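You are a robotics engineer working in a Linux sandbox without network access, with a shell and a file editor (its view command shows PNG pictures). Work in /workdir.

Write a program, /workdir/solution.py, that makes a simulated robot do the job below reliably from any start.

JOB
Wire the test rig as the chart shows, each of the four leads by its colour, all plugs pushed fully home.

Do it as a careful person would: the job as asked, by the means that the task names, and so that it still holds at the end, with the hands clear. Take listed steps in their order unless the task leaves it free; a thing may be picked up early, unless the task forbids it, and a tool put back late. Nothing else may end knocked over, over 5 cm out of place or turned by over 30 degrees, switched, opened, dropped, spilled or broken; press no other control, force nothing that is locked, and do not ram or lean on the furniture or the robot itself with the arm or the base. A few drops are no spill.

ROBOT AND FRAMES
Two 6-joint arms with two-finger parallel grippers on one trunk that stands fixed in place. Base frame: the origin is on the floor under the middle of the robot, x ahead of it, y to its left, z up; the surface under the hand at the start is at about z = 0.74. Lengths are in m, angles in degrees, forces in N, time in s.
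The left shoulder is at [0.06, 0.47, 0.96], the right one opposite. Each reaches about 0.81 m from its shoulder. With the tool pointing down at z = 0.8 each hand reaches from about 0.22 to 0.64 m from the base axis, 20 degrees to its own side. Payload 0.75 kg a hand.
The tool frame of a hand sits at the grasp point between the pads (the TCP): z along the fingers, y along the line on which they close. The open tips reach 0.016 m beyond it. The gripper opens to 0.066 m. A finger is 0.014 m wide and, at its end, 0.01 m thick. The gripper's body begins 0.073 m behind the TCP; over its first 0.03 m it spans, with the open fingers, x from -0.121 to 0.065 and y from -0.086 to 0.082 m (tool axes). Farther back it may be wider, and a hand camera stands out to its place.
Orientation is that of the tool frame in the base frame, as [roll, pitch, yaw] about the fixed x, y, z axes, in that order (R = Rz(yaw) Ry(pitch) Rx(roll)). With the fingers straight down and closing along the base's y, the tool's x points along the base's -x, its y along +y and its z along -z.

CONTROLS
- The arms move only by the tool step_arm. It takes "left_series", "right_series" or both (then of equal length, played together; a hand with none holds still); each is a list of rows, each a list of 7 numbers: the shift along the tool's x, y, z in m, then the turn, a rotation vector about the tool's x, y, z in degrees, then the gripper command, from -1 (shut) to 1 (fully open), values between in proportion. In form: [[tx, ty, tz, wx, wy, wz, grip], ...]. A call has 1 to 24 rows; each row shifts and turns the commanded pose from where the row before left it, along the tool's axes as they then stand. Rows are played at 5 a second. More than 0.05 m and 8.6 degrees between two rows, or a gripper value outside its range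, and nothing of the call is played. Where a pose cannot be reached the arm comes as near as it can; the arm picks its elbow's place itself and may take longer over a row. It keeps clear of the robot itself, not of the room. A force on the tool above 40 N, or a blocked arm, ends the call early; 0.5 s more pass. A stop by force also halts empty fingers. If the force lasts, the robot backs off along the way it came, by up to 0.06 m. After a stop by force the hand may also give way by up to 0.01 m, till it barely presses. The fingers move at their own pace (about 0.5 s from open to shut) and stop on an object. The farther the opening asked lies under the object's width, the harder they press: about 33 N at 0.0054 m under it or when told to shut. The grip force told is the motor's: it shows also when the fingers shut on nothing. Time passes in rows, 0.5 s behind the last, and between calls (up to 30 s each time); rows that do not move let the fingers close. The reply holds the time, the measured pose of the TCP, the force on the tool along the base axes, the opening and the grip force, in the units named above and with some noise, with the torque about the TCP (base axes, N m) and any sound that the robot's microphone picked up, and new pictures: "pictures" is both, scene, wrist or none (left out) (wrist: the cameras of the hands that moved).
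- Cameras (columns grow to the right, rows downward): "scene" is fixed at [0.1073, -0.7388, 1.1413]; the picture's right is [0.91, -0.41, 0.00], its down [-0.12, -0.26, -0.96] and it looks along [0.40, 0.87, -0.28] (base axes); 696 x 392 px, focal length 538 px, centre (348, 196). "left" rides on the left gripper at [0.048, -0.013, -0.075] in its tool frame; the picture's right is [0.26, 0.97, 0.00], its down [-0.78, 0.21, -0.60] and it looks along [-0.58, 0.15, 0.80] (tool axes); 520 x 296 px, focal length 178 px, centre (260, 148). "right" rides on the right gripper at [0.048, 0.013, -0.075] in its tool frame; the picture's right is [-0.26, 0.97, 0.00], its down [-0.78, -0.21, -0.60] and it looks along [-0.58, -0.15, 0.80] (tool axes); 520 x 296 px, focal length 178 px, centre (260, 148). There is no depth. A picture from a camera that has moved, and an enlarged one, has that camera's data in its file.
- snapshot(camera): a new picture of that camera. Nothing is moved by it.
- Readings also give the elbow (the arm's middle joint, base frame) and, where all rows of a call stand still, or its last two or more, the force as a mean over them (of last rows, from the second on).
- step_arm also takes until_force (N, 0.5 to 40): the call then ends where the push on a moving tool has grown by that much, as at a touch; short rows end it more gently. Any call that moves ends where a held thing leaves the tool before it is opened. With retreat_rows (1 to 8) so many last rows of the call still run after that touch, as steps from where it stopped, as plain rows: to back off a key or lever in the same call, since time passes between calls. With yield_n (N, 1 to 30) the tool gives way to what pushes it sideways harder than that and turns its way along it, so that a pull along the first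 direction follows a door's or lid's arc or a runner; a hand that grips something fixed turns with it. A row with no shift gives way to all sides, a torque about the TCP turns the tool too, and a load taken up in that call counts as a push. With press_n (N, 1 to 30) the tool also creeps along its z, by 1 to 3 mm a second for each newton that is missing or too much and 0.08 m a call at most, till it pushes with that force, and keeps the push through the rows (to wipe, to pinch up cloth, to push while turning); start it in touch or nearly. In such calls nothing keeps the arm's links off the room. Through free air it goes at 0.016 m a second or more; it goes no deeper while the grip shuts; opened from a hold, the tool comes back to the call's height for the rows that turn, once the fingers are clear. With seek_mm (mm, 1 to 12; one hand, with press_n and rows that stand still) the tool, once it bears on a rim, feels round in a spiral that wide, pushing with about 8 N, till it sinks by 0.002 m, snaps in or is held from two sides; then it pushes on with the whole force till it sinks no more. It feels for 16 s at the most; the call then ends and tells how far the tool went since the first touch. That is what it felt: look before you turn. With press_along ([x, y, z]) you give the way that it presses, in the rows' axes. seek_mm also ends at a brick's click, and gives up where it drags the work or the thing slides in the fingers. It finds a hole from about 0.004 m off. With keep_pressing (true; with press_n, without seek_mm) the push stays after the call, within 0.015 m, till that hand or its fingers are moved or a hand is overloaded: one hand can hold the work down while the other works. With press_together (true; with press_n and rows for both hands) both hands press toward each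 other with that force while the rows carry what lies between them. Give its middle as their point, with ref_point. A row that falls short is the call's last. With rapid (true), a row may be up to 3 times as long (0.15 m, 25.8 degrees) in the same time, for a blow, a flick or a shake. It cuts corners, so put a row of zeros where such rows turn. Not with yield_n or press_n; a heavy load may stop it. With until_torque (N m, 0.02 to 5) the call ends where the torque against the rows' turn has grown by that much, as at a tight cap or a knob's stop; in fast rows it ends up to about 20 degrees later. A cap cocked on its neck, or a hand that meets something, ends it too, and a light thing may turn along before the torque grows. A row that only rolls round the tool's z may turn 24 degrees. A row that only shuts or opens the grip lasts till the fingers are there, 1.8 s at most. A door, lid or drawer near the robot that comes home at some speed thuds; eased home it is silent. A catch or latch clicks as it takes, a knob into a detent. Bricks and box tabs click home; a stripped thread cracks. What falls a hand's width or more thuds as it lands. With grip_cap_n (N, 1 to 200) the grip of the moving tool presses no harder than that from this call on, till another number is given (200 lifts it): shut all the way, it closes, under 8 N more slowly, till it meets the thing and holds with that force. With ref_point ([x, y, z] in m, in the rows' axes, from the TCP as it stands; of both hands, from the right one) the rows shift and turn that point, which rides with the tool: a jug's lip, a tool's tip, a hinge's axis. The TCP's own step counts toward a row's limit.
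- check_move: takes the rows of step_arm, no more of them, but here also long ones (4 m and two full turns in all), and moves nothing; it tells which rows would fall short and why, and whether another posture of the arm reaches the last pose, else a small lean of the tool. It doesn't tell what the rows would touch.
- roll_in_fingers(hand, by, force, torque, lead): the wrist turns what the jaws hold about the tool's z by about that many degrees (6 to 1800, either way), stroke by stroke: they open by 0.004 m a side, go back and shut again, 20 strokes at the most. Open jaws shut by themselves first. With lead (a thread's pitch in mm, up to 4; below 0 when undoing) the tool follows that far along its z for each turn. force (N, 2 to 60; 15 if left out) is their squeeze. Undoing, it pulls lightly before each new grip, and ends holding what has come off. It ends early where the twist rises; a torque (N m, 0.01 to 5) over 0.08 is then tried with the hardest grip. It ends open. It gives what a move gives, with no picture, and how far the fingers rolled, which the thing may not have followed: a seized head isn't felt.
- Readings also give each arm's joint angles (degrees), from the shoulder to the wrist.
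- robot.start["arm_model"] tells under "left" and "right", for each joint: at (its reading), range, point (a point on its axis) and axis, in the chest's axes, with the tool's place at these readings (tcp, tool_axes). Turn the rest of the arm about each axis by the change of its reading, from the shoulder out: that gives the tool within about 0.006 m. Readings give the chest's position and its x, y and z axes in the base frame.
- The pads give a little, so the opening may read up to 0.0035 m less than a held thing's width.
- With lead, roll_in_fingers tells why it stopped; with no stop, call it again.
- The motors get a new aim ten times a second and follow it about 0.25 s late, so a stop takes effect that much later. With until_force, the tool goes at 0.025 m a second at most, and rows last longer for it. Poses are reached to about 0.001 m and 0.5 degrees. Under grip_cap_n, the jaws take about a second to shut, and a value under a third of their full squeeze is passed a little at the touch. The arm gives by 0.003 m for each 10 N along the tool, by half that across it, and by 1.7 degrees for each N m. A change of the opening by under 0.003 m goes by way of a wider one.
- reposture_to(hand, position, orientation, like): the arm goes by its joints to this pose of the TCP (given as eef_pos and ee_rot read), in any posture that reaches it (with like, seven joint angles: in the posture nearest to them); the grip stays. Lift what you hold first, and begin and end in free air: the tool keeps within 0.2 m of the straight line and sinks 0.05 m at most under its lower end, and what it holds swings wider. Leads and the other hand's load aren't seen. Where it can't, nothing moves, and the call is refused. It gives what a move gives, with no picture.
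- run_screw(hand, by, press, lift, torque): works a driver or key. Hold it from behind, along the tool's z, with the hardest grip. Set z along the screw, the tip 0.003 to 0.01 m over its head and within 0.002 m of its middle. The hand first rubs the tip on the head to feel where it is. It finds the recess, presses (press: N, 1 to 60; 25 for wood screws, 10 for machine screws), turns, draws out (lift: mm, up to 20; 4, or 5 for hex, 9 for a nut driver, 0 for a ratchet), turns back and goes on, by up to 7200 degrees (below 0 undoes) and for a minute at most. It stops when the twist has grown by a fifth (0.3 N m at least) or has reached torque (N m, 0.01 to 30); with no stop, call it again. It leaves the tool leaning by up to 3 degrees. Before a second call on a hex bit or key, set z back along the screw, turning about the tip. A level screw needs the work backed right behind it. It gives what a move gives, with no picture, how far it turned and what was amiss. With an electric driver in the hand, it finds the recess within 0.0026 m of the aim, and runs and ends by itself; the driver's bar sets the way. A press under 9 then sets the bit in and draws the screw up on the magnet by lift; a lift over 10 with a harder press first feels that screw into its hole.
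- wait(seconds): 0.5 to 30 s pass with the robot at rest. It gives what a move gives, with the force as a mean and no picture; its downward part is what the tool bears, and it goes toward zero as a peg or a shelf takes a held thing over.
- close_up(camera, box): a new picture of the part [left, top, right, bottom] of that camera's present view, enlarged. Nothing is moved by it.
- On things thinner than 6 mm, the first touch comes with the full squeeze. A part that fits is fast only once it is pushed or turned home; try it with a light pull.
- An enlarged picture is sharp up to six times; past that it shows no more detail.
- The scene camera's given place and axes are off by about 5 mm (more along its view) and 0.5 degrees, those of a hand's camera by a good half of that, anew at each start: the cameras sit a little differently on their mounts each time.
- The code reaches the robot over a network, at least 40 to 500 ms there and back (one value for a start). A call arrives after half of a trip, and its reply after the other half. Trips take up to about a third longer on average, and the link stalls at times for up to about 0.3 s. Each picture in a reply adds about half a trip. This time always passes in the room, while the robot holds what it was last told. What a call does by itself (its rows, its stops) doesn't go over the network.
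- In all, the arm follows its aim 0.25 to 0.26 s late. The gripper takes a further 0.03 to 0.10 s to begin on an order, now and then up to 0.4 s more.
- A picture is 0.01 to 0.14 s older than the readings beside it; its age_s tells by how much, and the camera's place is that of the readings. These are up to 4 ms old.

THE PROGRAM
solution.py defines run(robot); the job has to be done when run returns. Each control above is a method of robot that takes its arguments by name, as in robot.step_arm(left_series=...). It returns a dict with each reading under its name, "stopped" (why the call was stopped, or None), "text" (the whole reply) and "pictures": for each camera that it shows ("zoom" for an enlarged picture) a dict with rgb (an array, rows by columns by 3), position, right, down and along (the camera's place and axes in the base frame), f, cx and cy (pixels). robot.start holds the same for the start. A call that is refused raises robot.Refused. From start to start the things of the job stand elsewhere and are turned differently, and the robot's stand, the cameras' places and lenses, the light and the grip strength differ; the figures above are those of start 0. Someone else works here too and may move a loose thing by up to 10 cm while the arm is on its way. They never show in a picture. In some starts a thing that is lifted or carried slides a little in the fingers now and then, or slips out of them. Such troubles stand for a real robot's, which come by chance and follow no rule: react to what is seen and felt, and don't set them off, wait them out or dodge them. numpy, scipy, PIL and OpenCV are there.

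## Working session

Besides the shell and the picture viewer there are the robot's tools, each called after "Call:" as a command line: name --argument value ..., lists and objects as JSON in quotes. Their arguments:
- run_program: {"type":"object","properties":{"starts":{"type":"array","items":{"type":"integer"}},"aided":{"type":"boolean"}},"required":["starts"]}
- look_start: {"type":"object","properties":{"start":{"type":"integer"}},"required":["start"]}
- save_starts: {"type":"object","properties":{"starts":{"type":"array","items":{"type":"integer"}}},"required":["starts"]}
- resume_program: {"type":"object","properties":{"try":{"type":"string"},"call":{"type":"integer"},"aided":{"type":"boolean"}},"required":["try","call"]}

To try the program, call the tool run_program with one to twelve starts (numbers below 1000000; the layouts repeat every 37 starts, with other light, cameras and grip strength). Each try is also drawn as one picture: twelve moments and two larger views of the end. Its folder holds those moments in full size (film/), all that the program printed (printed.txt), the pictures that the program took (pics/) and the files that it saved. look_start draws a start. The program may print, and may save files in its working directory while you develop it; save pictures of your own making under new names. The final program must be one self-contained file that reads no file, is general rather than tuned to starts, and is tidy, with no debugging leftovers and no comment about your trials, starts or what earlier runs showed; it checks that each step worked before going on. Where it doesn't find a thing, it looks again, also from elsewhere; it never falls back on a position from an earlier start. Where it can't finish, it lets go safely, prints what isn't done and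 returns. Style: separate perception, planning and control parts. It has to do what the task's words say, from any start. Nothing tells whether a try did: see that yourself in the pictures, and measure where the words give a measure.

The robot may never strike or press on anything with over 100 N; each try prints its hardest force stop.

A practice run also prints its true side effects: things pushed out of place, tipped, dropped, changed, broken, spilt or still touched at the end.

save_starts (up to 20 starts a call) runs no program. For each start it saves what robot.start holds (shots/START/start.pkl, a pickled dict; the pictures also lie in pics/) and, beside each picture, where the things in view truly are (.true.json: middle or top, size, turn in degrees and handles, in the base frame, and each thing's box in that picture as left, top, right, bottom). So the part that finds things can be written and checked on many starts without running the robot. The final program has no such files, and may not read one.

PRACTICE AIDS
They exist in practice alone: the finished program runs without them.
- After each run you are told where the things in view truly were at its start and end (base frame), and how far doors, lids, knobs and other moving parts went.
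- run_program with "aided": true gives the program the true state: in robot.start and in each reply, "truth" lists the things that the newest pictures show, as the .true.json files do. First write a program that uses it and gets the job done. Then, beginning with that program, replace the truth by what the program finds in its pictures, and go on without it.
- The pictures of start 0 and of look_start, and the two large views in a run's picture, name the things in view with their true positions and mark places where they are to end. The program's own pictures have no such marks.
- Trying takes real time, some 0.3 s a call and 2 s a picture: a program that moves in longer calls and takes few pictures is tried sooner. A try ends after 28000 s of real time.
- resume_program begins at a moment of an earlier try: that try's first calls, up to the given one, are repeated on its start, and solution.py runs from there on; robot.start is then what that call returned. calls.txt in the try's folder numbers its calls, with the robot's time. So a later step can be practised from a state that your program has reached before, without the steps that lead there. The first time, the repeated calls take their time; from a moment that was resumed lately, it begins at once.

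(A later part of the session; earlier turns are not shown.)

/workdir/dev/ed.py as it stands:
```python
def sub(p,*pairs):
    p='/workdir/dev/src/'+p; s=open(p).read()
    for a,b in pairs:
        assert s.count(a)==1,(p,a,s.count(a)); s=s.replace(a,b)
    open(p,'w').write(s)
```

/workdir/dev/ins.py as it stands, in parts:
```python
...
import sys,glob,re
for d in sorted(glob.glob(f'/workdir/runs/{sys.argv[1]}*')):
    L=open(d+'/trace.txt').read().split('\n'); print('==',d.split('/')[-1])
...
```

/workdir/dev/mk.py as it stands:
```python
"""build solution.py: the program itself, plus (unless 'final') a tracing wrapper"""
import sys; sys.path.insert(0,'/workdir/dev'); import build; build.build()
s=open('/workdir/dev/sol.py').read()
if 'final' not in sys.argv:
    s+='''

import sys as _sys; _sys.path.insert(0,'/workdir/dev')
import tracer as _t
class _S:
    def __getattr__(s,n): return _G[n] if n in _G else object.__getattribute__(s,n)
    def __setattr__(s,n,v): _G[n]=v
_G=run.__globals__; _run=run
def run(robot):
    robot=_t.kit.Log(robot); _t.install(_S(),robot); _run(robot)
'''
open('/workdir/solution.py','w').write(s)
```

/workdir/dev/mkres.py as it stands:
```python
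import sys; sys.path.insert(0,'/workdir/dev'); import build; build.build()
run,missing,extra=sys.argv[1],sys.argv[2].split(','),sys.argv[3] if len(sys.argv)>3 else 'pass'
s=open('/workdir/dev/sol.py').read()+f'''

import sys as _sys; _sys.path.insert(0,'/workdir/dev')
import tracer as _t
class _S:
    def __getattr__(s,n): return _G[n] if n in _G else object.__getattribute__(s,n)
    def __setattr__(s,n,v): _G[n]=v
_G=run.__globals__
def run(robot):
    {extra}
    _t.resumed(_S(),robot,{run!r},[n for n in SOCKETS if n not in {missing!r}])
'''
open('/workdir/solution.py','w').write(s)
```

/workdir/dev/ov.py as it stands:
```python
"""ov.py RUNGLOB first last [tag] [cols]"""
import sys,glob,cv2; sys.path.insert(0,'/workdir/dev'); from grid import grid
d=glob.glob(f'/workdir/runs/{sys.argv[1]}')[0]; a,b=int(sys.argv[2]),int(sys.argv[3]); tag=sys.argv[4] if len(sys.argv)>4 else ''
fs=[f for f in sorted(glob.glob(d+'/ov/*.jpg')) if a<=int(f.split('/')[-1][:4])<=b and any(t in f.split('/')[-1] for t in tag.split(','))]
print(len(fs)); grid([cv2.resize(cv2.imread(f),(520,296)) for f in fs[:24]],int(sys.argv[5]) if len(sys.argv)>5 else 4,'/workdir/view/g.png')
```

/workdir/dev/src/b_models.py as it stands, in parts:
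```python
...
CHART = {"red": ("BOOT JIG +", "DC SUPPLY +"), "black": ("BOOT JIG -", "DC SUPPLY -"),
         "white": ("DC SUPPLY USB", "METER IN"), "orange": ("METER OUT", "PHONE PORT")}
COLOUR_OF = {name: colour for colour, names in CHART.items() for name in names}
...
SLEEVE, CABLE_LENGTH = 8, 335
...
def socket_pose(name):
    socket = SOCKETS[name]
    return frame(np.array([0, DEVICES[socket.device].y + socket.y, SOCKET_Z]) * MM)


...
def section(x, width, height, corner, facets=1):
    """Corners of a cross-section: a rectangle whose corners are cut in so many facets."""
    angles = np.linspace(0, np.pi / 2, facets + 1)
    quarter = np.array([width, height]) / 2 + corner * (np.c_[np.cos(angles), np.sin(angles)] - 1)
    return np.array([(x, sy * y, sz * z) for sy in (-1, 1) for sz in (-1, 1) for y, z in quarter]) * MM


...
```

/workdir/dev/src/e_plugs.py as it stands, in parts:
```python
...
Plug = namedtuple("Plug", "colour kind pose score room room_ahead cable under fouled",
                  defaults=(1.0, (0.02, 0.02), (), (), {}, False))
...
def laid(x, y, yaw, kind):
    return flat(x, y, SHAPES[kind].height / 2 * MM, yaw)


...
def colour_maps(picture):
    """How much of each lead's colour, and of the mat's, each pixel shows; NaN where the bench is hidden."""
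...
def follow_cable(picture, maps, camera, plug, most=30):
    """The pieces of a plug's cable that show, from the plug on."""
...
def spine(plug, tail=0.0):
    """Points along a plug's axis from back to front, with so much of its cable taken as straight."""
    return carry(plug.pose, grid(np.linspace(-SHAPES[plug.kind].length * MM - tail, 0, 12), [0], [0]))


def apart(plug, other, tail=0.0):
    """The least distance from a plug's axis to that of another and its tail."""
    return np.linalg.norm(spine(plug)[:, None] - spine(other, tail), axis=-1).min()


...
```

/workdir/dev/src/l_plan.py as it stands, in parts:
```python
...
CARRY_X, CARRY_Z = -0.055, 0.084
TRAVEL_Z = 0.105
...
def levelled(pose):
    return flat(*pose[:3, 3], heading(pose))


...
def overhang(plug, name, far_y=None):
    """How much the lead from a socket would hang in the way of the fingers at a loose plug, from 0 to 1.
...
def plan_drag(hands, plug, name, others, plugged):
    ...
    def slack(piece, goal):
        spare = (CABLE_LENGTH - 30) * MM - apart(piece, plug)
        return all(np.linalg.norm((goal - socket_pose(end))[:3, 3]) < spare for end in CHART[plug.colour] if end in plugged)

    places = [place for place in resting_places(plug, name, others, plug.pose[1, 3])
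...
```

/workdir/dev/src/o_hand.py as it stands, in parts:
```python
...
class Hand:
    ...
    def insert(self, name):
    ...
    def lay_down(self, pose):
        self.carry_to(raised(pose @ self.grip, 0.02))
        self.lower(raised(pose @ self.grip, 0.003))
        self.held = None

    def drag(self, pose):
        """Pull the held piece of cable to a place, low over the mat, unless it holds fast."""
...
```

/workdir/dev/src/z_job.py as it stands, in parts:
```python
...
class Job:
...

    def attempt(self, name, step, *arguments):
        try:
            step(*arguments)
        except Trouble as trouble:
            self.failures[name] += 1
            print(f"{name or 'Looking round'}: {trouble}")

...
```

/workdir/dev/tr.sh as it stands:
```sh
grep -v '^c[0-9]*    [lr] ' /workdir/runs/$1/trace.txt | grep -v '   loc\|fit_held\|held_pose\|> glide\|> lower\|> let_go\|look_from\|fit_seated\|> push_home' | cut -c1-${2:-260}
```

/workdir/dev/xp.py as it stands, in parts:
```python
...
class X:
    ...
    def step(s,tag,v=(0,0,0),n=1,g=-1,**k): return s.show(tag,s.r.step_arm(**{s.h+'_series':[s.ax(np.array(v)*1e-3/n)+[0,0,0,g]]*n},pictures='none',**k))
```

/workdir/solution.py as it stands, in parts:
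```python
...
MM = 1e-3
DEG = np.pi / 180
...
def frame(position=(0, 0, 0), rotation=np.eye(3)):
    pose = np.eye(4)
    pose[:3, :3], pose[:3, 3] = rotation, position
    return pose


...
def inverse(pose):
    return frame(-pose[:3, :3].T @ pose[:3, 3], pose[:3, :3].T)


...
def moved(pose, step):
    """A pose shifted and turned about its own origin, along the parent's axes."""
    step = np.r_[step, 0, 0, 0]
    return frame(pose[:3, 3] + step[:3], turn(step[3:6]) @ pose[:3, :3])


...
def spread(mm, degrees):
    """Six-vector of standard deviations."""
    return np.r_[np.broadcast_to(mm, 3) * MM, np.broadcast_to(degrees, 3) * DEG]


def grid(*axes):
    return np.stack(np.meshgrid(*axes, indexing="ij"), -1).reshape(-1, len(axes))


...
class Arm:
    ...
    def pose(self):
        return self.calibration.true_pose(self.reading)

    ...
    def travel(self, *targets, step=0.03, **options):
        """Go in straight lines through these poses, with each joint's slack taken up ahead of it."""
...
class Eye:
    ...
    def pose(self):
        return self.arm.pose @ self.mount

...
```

View /workdir/view/g.png

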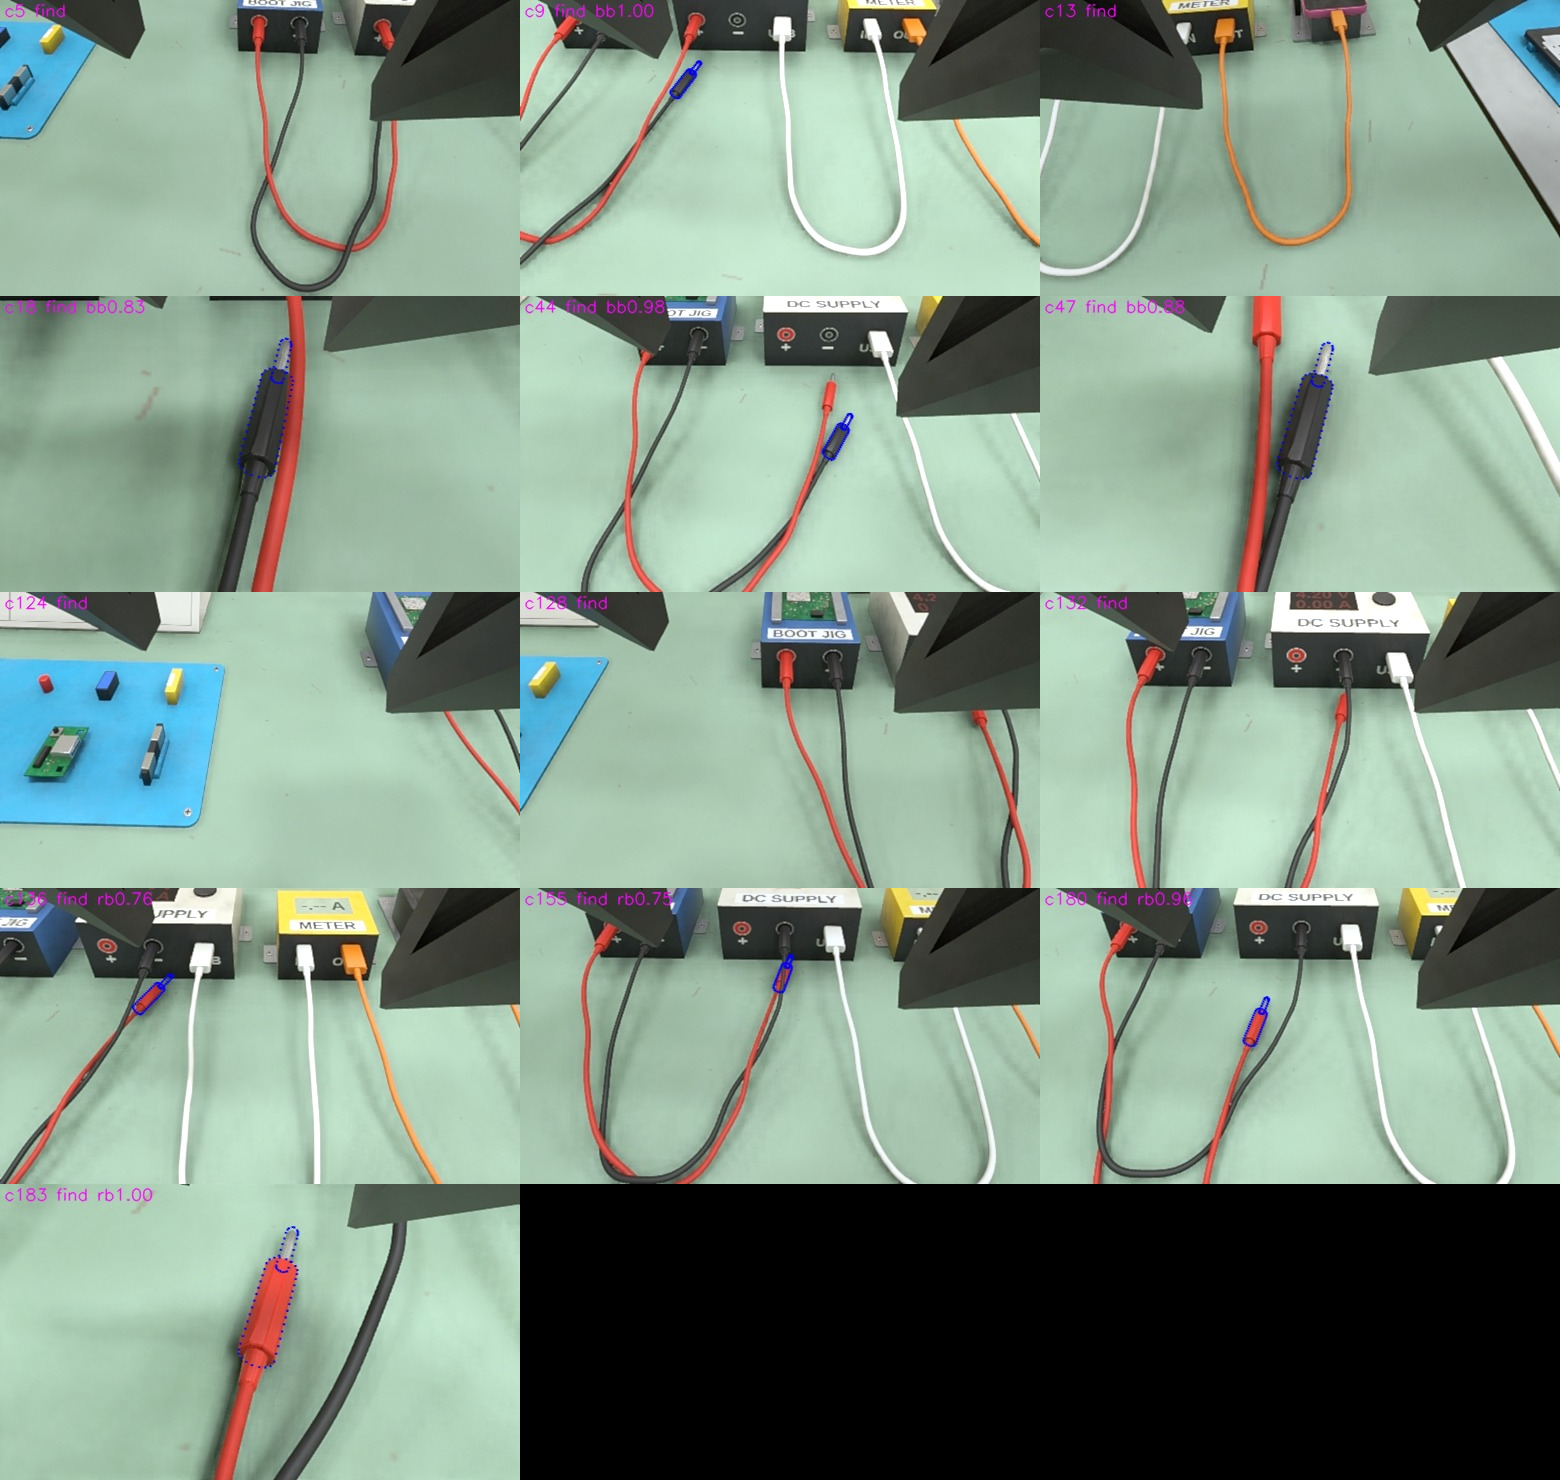

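```bash
cd /workdir; python dev/mkres.py 030_start98 "NONE"; sed -n 440,446p runs/030_start98/calls.txt
```

```text
440 652.2 s step_arm
441 653.6 s step_arm
442 654.7 s step_arm
443 656.1 s step_arm
444 658.0 s step_arm
445 660.2 s step_arm
446 661.4 s step_arm
```

Call:
resume_program --try "030_start98" --call 444

```text
start 98: the program ran to its end; ended at 1308 s after 420 calls; force stops 0; side effects: none; picture: runs/035_start98/film.png
truly, at the start (base frame, m): red test lead middle [0.314, 0.138, 0.743]; red banana plug middle [0.421, 0.177, 0.745], turned -86.0 degrees; red banana plug middle [0.425, 0.113, 0.745], turned -86.0 degrees; black test lead middle [0.313, 0.108, 0.743]; black banana plug middle [0.421, 0.149, 0.745], turned -86.0 degrees; black banana plug middle [0.425, 0.085, 0.745], turned -87.0 degrees; white test lead middle [0.305, -0.004, 0.742]; white wide plug middle [0.414, 0.014, 0.744], turned -97.0 degrees; white narrow plug middle [0.406, -0.049, 0.743], turned -97.0 degrees; orange test lead middle [0.365, -0.19, 0.742]; orange wide plug middle [0.454, -0.124, 0.744], turned -70.0 degrees; orange narrow plug middle [0.476, -0.184, 0.743], turned -70.0 degrees; black contact bar middle [0.435, 0.49, 0.751], turned -90.0 degrees; yellow torch module middle [0.5, 0.49, 0.751], turned -90.0 degrees; green charger board middle [0.435, 0.56, 0.755], turned -90.0 degrees; blue charge display middle [0.5, 0.55, 0.75], turned -90.0 degrees
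truly, at the end (base frame, m): red test lead middle [0.442, 0.17, 0.767]; red banana plug middle [0.494, 0.275, 0.78], turned -90.0 degrees; red banana plug middle [0.494, 0.154, 0.78], turned -90.0 degrees; black test lead middle [0.389, 0.175, 0.761]; black banana plug middle [0.494, 0.235, 0.78], turned -90.0 degrees; black banana plug middle [0.494, 0.114, 0.78], turned -90.0 degrees; white test lead middle [0.389, 0.025, 0.761]; white wide plug middle [0.493, 0.07, 0.78], turned -90.0 degrees; white narrow plug middle [0.492, -0.016, 0.78], turned -90.0 degrees; orange test lead middle [0.39, -0.111, 0.762]; orange wide plug middle [0.493, -0.056, 0.78], turned -90.0 degrees; orange narrow plug middle [0.492, -0.165, 0.78], turned -90.0 degrees; small mid-frame middle [0.421, -0.386, 0.754], turned -90.0 degrees; pocketed screen frame middle [0.421, -0.478, 0.754], turned -90.0 degrees; yellow-banded battery middle [0.567, -0.386, 0.753], turned -90.0 degrees; blue back cover middle [0.571, -0.478, 0.755], turned -90.0 degrees
DC SUPPLY -: the plug has slid too far in the fingers
DC SUPPLY -: the plug has slid too far in the fingers
DC SUPPLY -: the plug has slid too far in the fingers
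DC SUPPLY -: the plug has slid too far in the fingers
home ['BOOT JIG +', 'BOOT JIG -', 'DC SUPPLY +', 'DC SUPPLY -', 'DC SUPPLY USB', 'METER IN', 'METER OUT', 'PHONE PORT']
```

```bash
cd /workdir; sh dev/tr.sh 035_start98 180 | grep -v 'choose_move\|loose_plugs\|plan_entry\|plan_drag\|plan_relay' | cut -c1-150| head -70; grep 'held_pose' runs/035_start98/trace.txt | cut -c1-150
```

```text
c0 mount left True [ 44.  -12.3 -73.7]
c0 mount right True [ 48.7  11.4 -77.7]
c13 > inspect .
c18 = gaps -> {'BOOT JIG +': 0.7, 'BOOT JIG -': 0.6}
c22 = gaps -> {'DC SUPPLY +': 0.3, 'DC SUPPLY -': 2.5, 'DC SUPPLY USB': 0.0}
c27 = gaps -> {'METER IN': -0.3, 'METER OUT': -0.3}
c31 = gaps -> {'PHONE PORT': 0.1}
c31 > reseat . DC SUPPLY - 0.0025
c35 > pick left bb(-2.5,4.0,40.0 y0 p-0.0 r0) s1.00 room20/20 (-19.0,0.0,12.8 y180 p25.0 r180) [., ., ., ., ., ., ., ., ., ., .]
c47 = push_home -> True
c49 > inspect .
c53 = gaps -> {'BOOT JIG +': 0.0, 'BOOT JIG -': -0.1}
c57 = gaps -> {'DC SUPPLY +': 0.4, 'DC SUPPLY -': 2.3, 'DC SUPPLY USB': 0.0}
c62 = gaps -> {'METER IN': -0.3, 'METER OUT': -0.2}
c66 = gaps -> {'PHONE PORT': 0.0}
c66 > reseat . DC SUPPLY - 0.0023
c70 > pick left bb(-2.3,4.0,40.0 y0 p-0.0 r0) s1.00 room20/20 (-19.0,0.0,12.8 y180 p25.0 r180) [., ., ., ., ., ., ., ., ., ., .]
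c78 > draw_back left DC SUPPLY -
c79 > lay_down left (-70.0,4.0,4.7 y0 p-0.0 r0)
c95 = plan -> grasp left lean20 back19 ease11
c99 = look_closer -> bb(-67.4,-4.6,4.6 y-30 p0.2 r-1) s0.94 room6/20
c99 = plan -> grasp left lean20 back19 ease11
c99 > pick left bb(-67.4,-4.6,4.6 y-30 p0.2 r-1) s0.94 room6/20 (-19.0,0.0,12.8 y180 p20.0 r180) [., ., ., ., ., ., ., ., ., ., .]
c112 > insert left DC SUPPLY -
c129 = in_line -> True
c136 = push_home -> False
c136 > draw_back left DC SUPPLY -
c140 !! insert the plug has slid too far in the fingers
c140 > draw_back left DC SUPPLY -
c141 > lay_down left (-70.0,4.0,4.7 y0 p-0.0 r0)
c155 = plan -> grasp left lean15 back19 ease11
c159 = look_closer -> bb(-78.1,-2.7,4.7 y-33 p0.0 r-1) s0.97 room9/20
c159 = plan -> grasp left lean15 back19 ease11
c159 > pick left bb(-78.1,-2.7,4.7 y-33 p0.0 r-1) s0.97 room9/20 (-19.0,0.0,12.6 y180 p15.0 r180) [., ., ., ., ., ., ., ., ., ., .]
c173 > insert left DC SUPPLY -
c189 = in_line -> True
c196 = push_home -> False
c196 > draw_back left DC SUPPLY -
c200 !! insert the plug has slid too far in the fingers
c200 > draw_back left DC SUPPLY -
c201 > lay_down left (-70.0,4.0,4.7 y0 p-0.0 r0)
c216 = plan -> grasp left lean15 back19 ease11
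c220 = look_closer -> bb(-79.3,-1.4,4.7 y-39 p0.0 r-0) s0.71 room7/20
c220 = plan -> grasp left lean15 back19 ease11
c220 > pick left bb(-79.3,-1.4,4.7 y-39 p0.0 r-0) s0.71 room7/20 (-19.0,0.0,12.6 y180 p15.0 r180) [., ., ., ., ., ., ., ., ., ., .]
c234 > insert left DC SUPPLY -
c251 = in_line -> True
c258 = push_home -> False
c258 > draw_back left DC SUPPLY -
c262 !! insert the plug has slid too far in the fingers
c262 > draw_back left DC SUPPLY -
c263 > lay_down left (-70.0,4.0,4.7 y0 p-0.0 r0)
c276 = plan -> grasp left lean15 back19 ease11
c280 = look_closer -> bb(-75.8,-0.7,4.7 y-32 p0.1 r-1) s0.93 room5/20
c280 = plan -> grasp left lean15 back19 ease11
c280 > pick left bb(-75.8,-0.7,4.7 y-32 p0.1 r-1) s0.93 room5/20 (-19.0,0.0,12.6 y180 p15.0 r180) [., ., ., ., ., ., ., ., ., ., .]
c293 > insert left DC SUPPLY -
c308 = in_line -> True
c315 = push_home -> False
c315 > draw_back left DC SUPPLY -
c319 !! insert the plug has slid too far in the fingers
c319 > draw_back left DC SUPPLY -
c320 > lay_down left (-70.0,4.0,4.7 y0 p-0.0 r0)
c335 = plan -> grasp left lean15 back19 ease11
c339 = look_closer -> bb(-78.7,-2.0,4.7 y-34 p0.0 r-1) s0.96 room7/20
c339 = plan -> grasp left lean15 back19 ease11
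c339 > pick left bb(-78.7,-2.0,4.7 y-34 p0.0 r-1) s0.96 room7/20 (-19.0,0.0,12.6 y180 p15.0 r180) [., ., ., ., ., ., ., ., ., ., .]
c353 > insert left DC SUPPLY -
c372 = in_line -> True
c379 = push_home -> False
c115 = held_pose -> (-11.2,-0.1,21.3 y-179 p-20.9 r178)
c121 = held_pose -> (-11.6,-0.0,21.9 y-179 p-20.1 r178)
c140 = held_pose -> (-5.4,0.3,17.6 y-179 p-16.3 r178)
c176 = held_pose -> (-14.2,0.1,20.5 y-180 p-16.1 r179)
c183 = held_pose -> (-14.3,0.2,20.6 y-180 p-15.9 r179)
c200 = held_pose -> (-5.5,0.2,17.1 y-179 p-14.4 r179)
c237 = held_pose -> (-14.5,-0.1,21.3 y-179 p-16.3 r179)
c245 = held_pose -> (-14.4,-0.0,21.2 y-179 p-16.5 r179)
c262 = held_pose -> (-5.4,0.2,16.8 y-179 p-13.4 r179)
c296 = held_pose -> (-14.6,0.1,20.4 y-180 p-14.5 r179)
c303 = held_pose -> (-15.1,0.2,20.9 y-180 p-12.8 r179)
c319 = held_pose -> (-5.1,0.2,17.2 y-180 p-10.2 r178)
c356 = held_pose -> (-15.8,0.0,19.0 y-179 p-15.2 r179)
c365 = held_pose -> (-15.8,0.1,18.8 y-179 p-14.6 r178)
c383 = held_pose -> (-8.2,0.2,16.2 y-179 p-13.3 r178)
c390 = held_pose -> (-8.1,0.2,16.1 y-179 p-14.0 r178)
```

View /workdir/runs/035_start98/film.png

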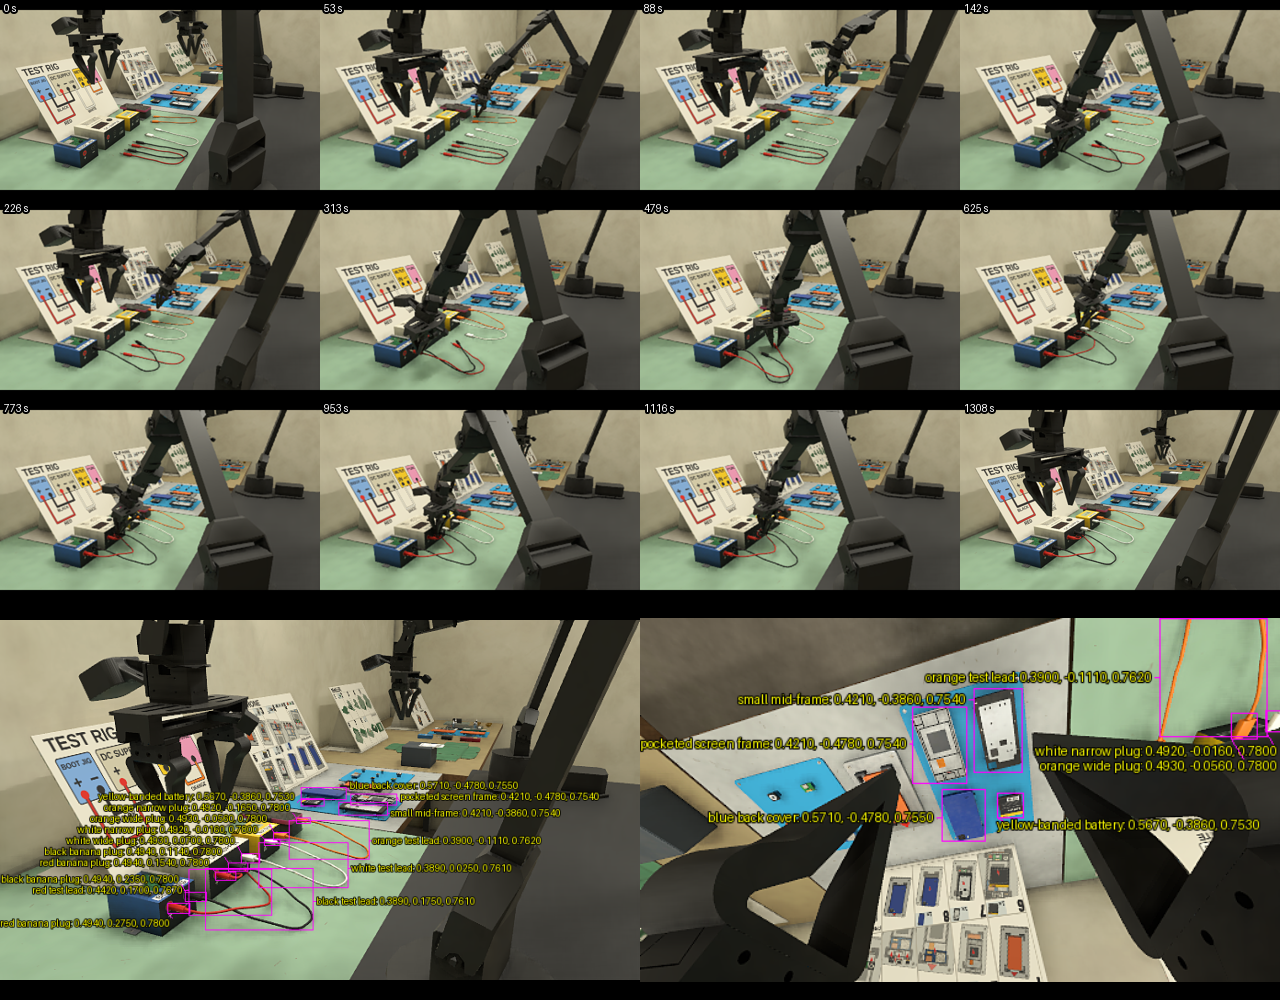

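```bash
cd /workdir; python dev/ov.py 035_start98 92 262 find,held 4
```

```text
23
```

View /workdir/view/g.png

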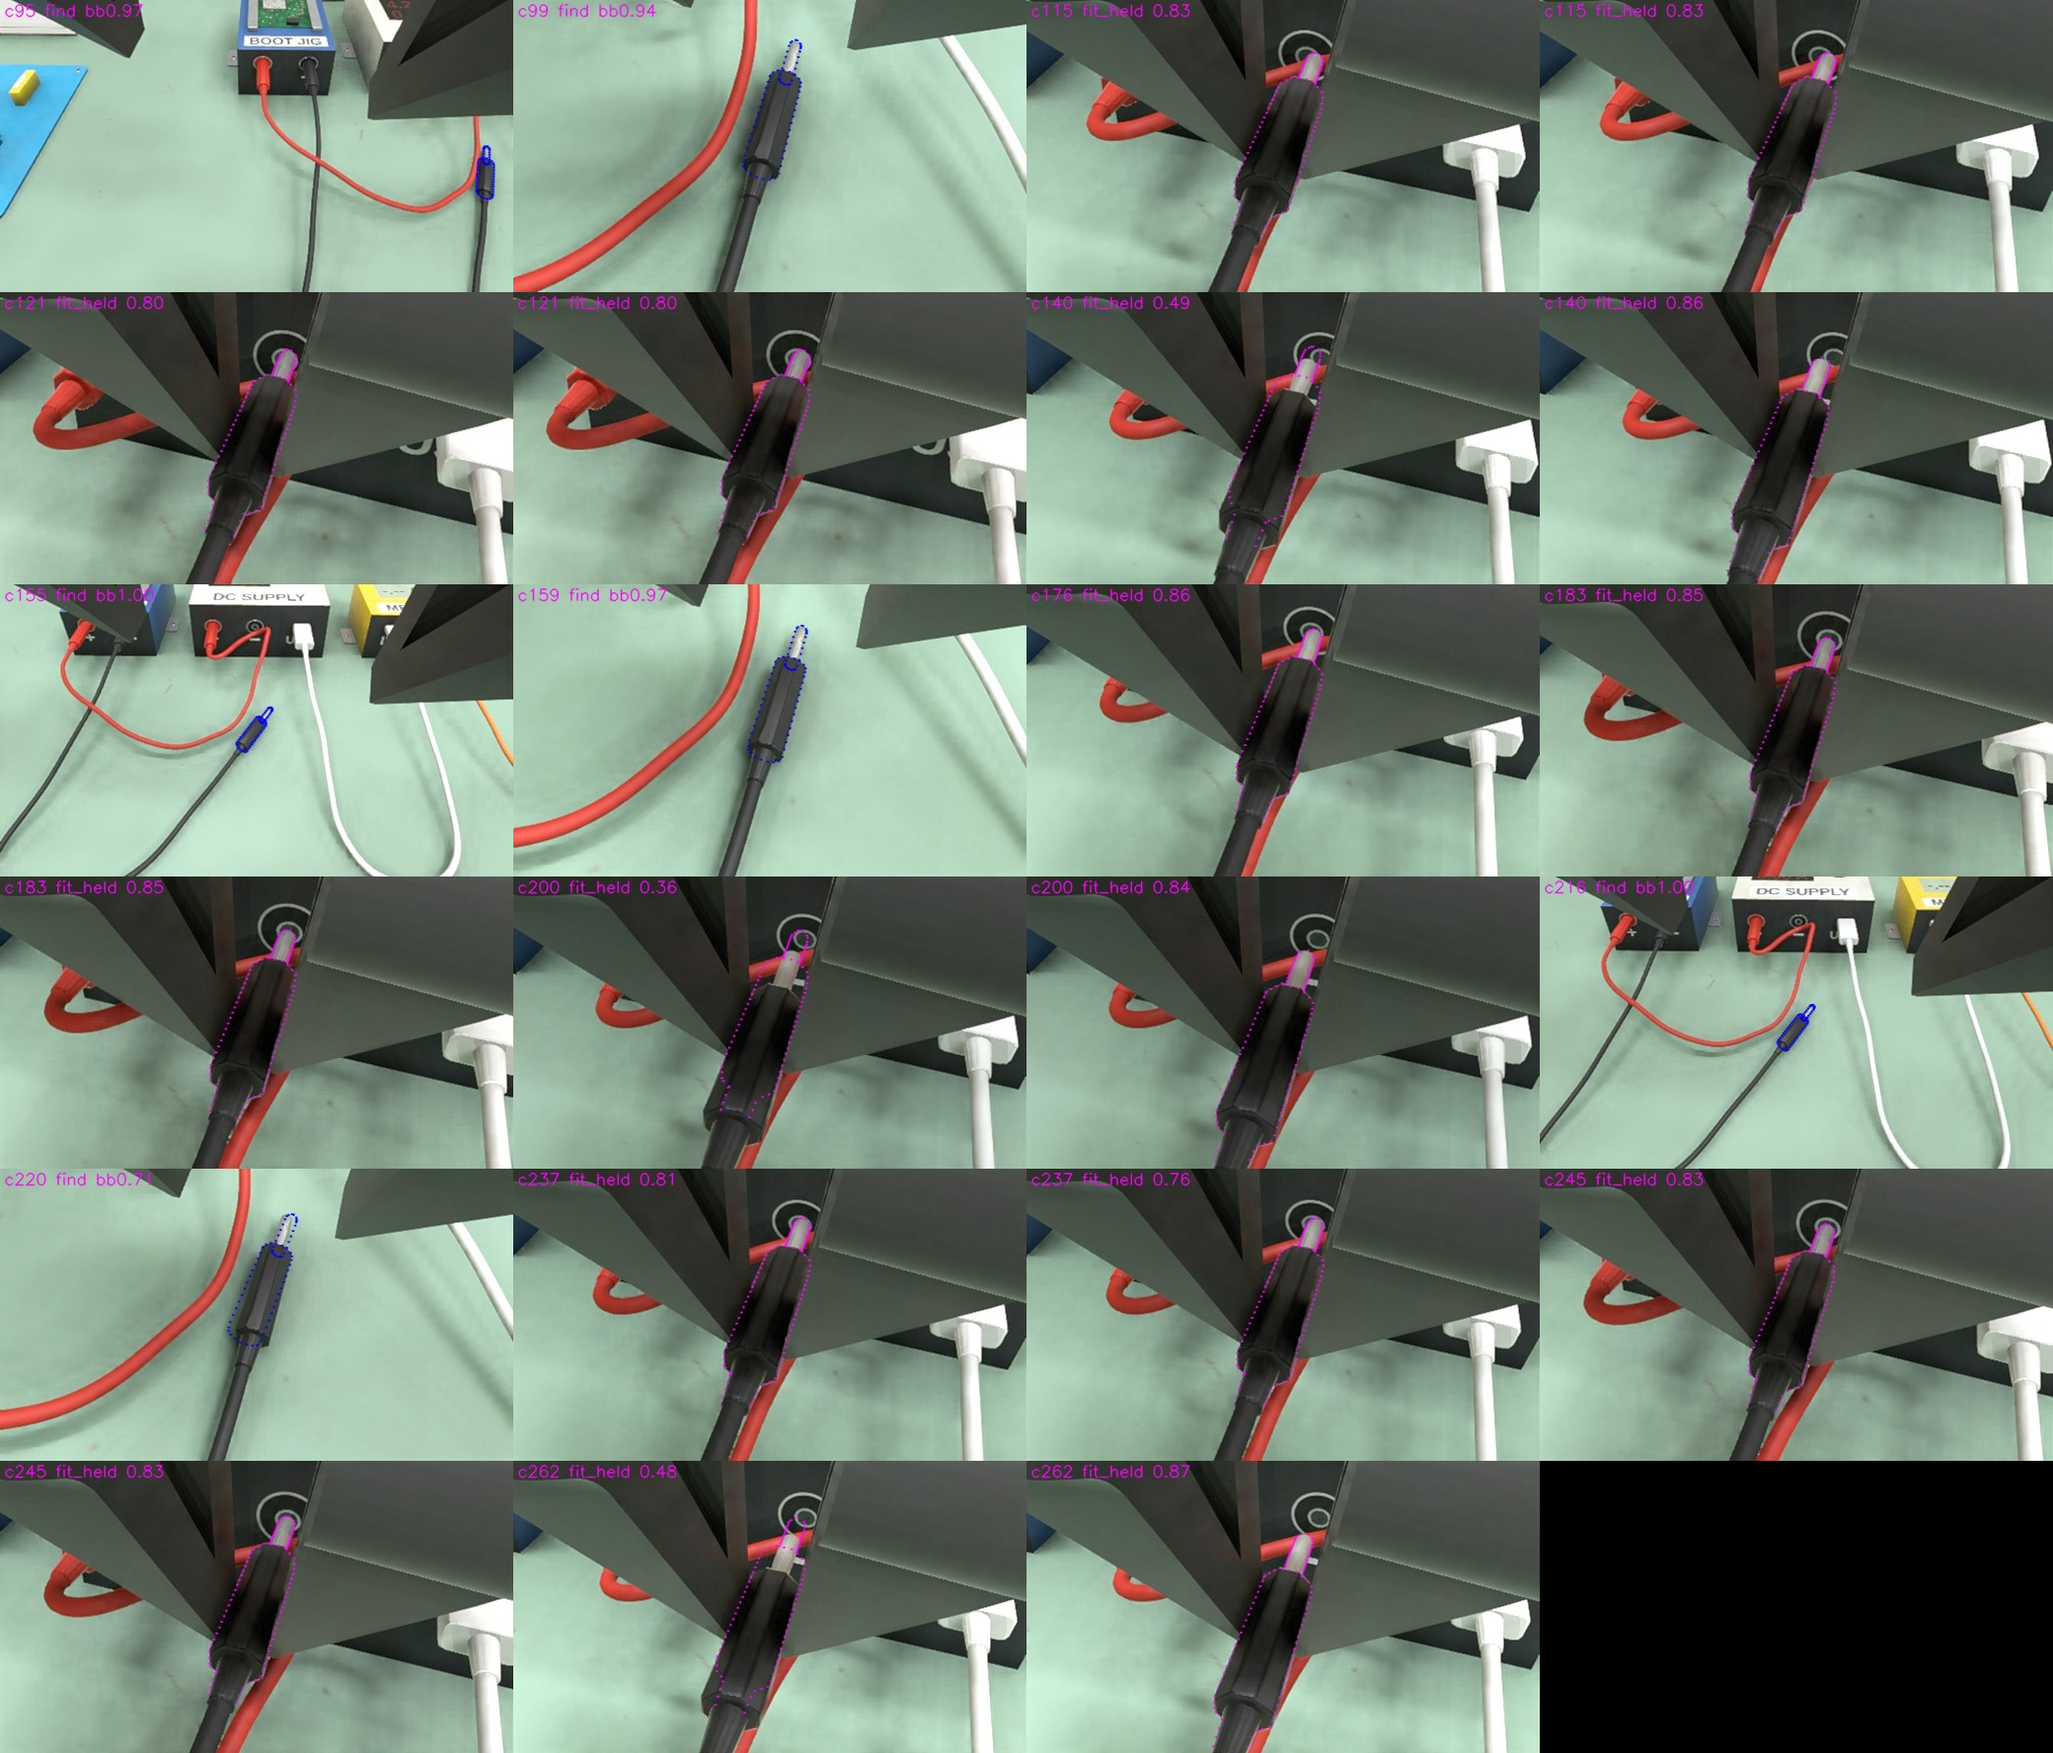

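```bash
cd /workdir; python dev/mk.py final; awk 'length>120{print FILENAME": "FNR": "length": "$0}' dev/src/*.py; python - <<'EOF'
import ast,re
s=open('/workdir/solution.py').read(); t=ast.parse(s)
names=set()
for n in ast.walk(t):
    if isinstance(n,(ast.FunctionDef,ast.ClassDef)): names.add(n.name)
    if isinstance(n,ast.Name) and isinstance(n.ctx,ast.Store): names.add(n.id)
    if isinstance(n,ast.Attribute) and isinstance(n.ctx,ast.Store): names.add(n.attr)
    if isinstance(n,ast.arg): names.add(n.arg)
print([n for n in names if len(re.findall(r'\b'+re.escape(n)+r'\b',s))<2])
for f in ast.walk(t):
    if isinstance(f,ast.FunctionDef):
        loads={n.id for n in ast.walk(f) if isinstance(n,ast.Name) and isinstance(n.ctx,ast.Load)}
        st={n.id for n in ast.walk(f) if isinstance(n,ast.Name) and isinstance(n.ctx,ast.Store)}|{a.arg for a in f.args.args}
        u=st-loads-{'_','self'}
        if u: print(f.name,u)
EOF
```

```text
dev/src/b_models.py: 135: 121:     return (np.r_[section(-length + 0.15, width, height, corner, facets), section(-0.15, width, height, corner, facets)],
dev/src/b_models.py: 136: 126:             np.r_[section(0, nose_width, nose_height, nose_corner), section(nose - 1.4, nose_width, nose_height, nose_corner),
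dev/src/d_silhouette.py: 64: 124:         steps = grid(np.arange(-10, 10.1, 1) * MM, [0], np.arange(-5, 5.1, 0.5) * MM, [0], np.arange(-30, 31, 3) * DEG, [0])
dev/src/e_plugs.py: 158: 125:     pieces = follow_cable(picture, colour_maps(picture), camera, Plug(COLOUR_OF[name], "cable", laid(x, y, 0, "cable")), 120)
dev/src/l_plan.py: 122: 122:     return apart(plug, other) < 0.03 and other.under.get(plug.colour, np.inf) < min(plug.under.get(other.colour, 1), 0.07)
dev/src/l_plan.py: 178: 124:         return all(np.linalg.norm((goal - socket_pose(end))[:3, 3]) < spare for end in CHART[plug.colour] if end in plugged)
dev/src/l_plan.py: 182: 125:     pulls = [(piece, place.pose @ inverse(levelled(plug.pose)) @ piece.pose) for piece in plug.cable for place in places[:8]]
dev/src/l_plan.py: 211: 123:         return [(overhang(other, name, spine(plug, 0.1)[0, 1]), other, goal) for other, goal in pairs if other is not plug]
dev/src/o_hand.py: 135: 121:         ways = [moved(pose, (min(CARRY_X - pose[0, 3], 0), 0, CARRY_Z - pose[2, 3])) for pose in (self.arm.pose, target)]
dev/src/o_hand.py: 230: 122:         arm.travel(moved(arm.pose, (-0.005, 0, 0.03)), moved(arm.pose, (-0.01, 0, TRAVEL_Z - arm.pose[2, 3])), step=0.012)
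dev/src/z_job.py: 107: 126:         return found[0]._replace(pose=found[0].pose @ frame((-setback, 0, 0)), cable=max(found[0].cable, plug.cable, key=len))
['run']
```

```bash
cd /workdir/dev; cat > /tmp/e3.py <<'EOF'
import sys; sys.path.insert(0,'/workdir/dev')
from ed import sub
sub('b_models.py',
('''    return (np.r_[section(-length + 0.15, width, height, corner, facets), section(-0.15, width, height, corner, facets)],
            np.r_[section(0, nose_width, nose_height, nose_corner), section(nose - 1.4, nose_width, nose_height, nose_corner),
                  section(nose, nose_width - 1.3, nose_height - 1.3, 0.6 * nose_corner)],
''','''    body, shaft = (width, height, corner, facets), (nose_width, nose_height, nose_corner)
    return (np.r_[section(-length + 0.15, *body), section(-0.15, *body)],
            np.r_[section(0, *shaft), section(nose - 1.4, *shaft),
                  section(nose, nose_width - 1.3, nose_height - 1.3, 0.6 * nose_corner)],
'''))
sub('d_silhouette.py',
('''        steps = grid(np.arange(-10, 10.1, 1) * MM, [0], np.arange(-5, 5.1, 0.5) * MM, [0], np.arange(-30, 31, 3) * DEG, [0])
''','''        steps = grid(np.arange(-10, 10.1), [0], np.arange(-5, 5.1, 0.5), [0], np.arange(-30, 31, 3), [0]) * spread(1, 1)
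'''))
sub('e_plugs.py',
('''    pieces = follow_cable(picture, colour_maps(picture), camera, Plug(COLOUR_OF[name], "cable", laid(x, y, 0, "cable")), 120)
''','''    seated_end = Plug(COLOUR_OF[name], "cable", laid(x, y, 0, "cable"))
    pieces = follow_cable(picture, colour_maps(picture), camera, seated_end, 120)
'''))
sub('l_plan.py',
('''    return apart(plug, other) < 0.03 and other.under.get(plug.colour, np.inf) < min(plug.under.get(other.colour, 1), 0.07)
''','''    over, under = other.under.get(plug.colour, np.inf), plug.under.get(other.colour, np.inf)
    return apart(plug, other) < 0.03 and over < min(under, 0.07)
'''),
('''        spare = (CABLE_LENGTH - 30) * MM - apart(piece, plug)
        return all(np.linalg.norm((goal - socket_pose(end))[:3, 3]) < spare for end in CHART[plug.colour] if end in plugged)
''','''        spans = [np.linalg.norm((goal - socket_pose(end))[:3, 3]) for end in CHART[plug.colour] if end in plugged]
        return apart(piece, plug) + sum(spans) < (CABLE_LENGTH - 30) * MM
'''),
('''    pulls = [(piece, place.pose @ inverse(levelled(plug.pose)) @ piece.pose) for piece in plug.cable for place in places[:8]]
''','''    shifts = [place.pose @ inverse(levelled(plug.pose)) for place in places[:8]]
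    pulls = [(piece, shift @ piece.pose) for piece, shift in product(plug.cable, shifts)]
'''),
('''        return [(overhang(other, name, spine(plug, 0.1)[0, 1]), other, goal) for other, goal in pairs if other is not plug]
''','''        far_y = spine(plug, 0.1)[0, 1]
        return [(overhang(other, name, far_y), other, goal) for other, goal in pairs if other is not plug]
'''))
sub('o_hand.py',
('''        ways = [moved(pose, (min(CARRY_X - pose[0, 3], 0), 0, CARRY_Z - pose[2, 3])) for pose in (self.arm.pose, target)]
''','''        ends = (self.arm.pose, target)
        ways = [moved(pose, (min(CARRY_X - pose[0, 3], 0), 0, CARRY_Z - pose[2, 3])) for pose in ends]
'''),
('''        self.held = None
        arm.travel(moved(arm.pose, (-0.005, 0, 0.03)), moved(arm.pose, (-0.01, 0, TRAVEL_Z - arm.pose[2, 3])), step=0.012)
''','''        self.held, here = None, arm.pose
        arm.travel(moved(here, (-0.005, 0, 0.03)), moved(here, (-0.01, 0, TRAVEL_Z - here[2, 3])), step=0.012)
'''))
sub('z_job.py',
('''        return found[0]._replace(pose=found[0].pose @ frame((-setback, 0, 0)), cable=max(found[0].cable, plug.cable, key=len))
''','''        cable = max(found[0].cable, plug.cable, key=len)
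        return found[0]._replace(pose=found[0].pose @ frame((-setback, 0, 0)), cable=cable)
'''),
('''    def attempt(self, name, step, *arguments):
        try:
            step(*arguments)
        except Trouble as trouble:
''','''    def attempt(self, name, step, *arguments):
        """Do a step for a socket, and count it as a failure if it, or a fit to one of its pictures, breaks down."""
        try:
            step(*arguments)
        except (Trouble, ValueError, cv2.error) as trouble:
'''))
EOF
python /tmp/e3.py; cd /workdir; python dev/mk.py; awk 'length>120{print FILENAME": "FNR": "length}' dev/src/*.py; cp -r dev/src dev/src_036; python -c "
import ast;ast.parse(open('solution.py').read())"; cat > dev/verify.py <<'EOF'
"""verify.py RUNPREFIX: list prints and troubles"""
import sys,glob
for d in sorted(glob.glob(f'/workdir/runs/{sys.argv[1]}*')):
    print(d.split('/')[-1], open(d+'/printed.txt').read().strip().replace('\n',' | ')[:300])
EOF
python - <<'EOF'
used={38,39,40,43,44,46,47,49,52,54,57,61,64,69,72,76,83,86,89,98,101,109,126,138,163,135,113,120,123,175,146,200,172}
print([(s,s%37) for s in range(222,259)])
EOF
```

```text
[(222, 0), (223, 1), (224, 2), (225, 3), (226, 4), (227, 5), (228, 6), (229, 7), (230, 8), (231, 9), (232, 10), (233, 11), (234, 12), (235, 13), (236, 14), (237, 15), (238, 16), (239, 17), (240, 18), (241, 19), (242, 20), (243, 21), (244, 22), (245, 23), (246, 24), (247, 25), (248, 26), (249, 27), (250, 28), (251, 29), (252, 30), (253, 31), (254, 32), (255, 33), (256, 34), (257, 35), (258, 36)]
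```

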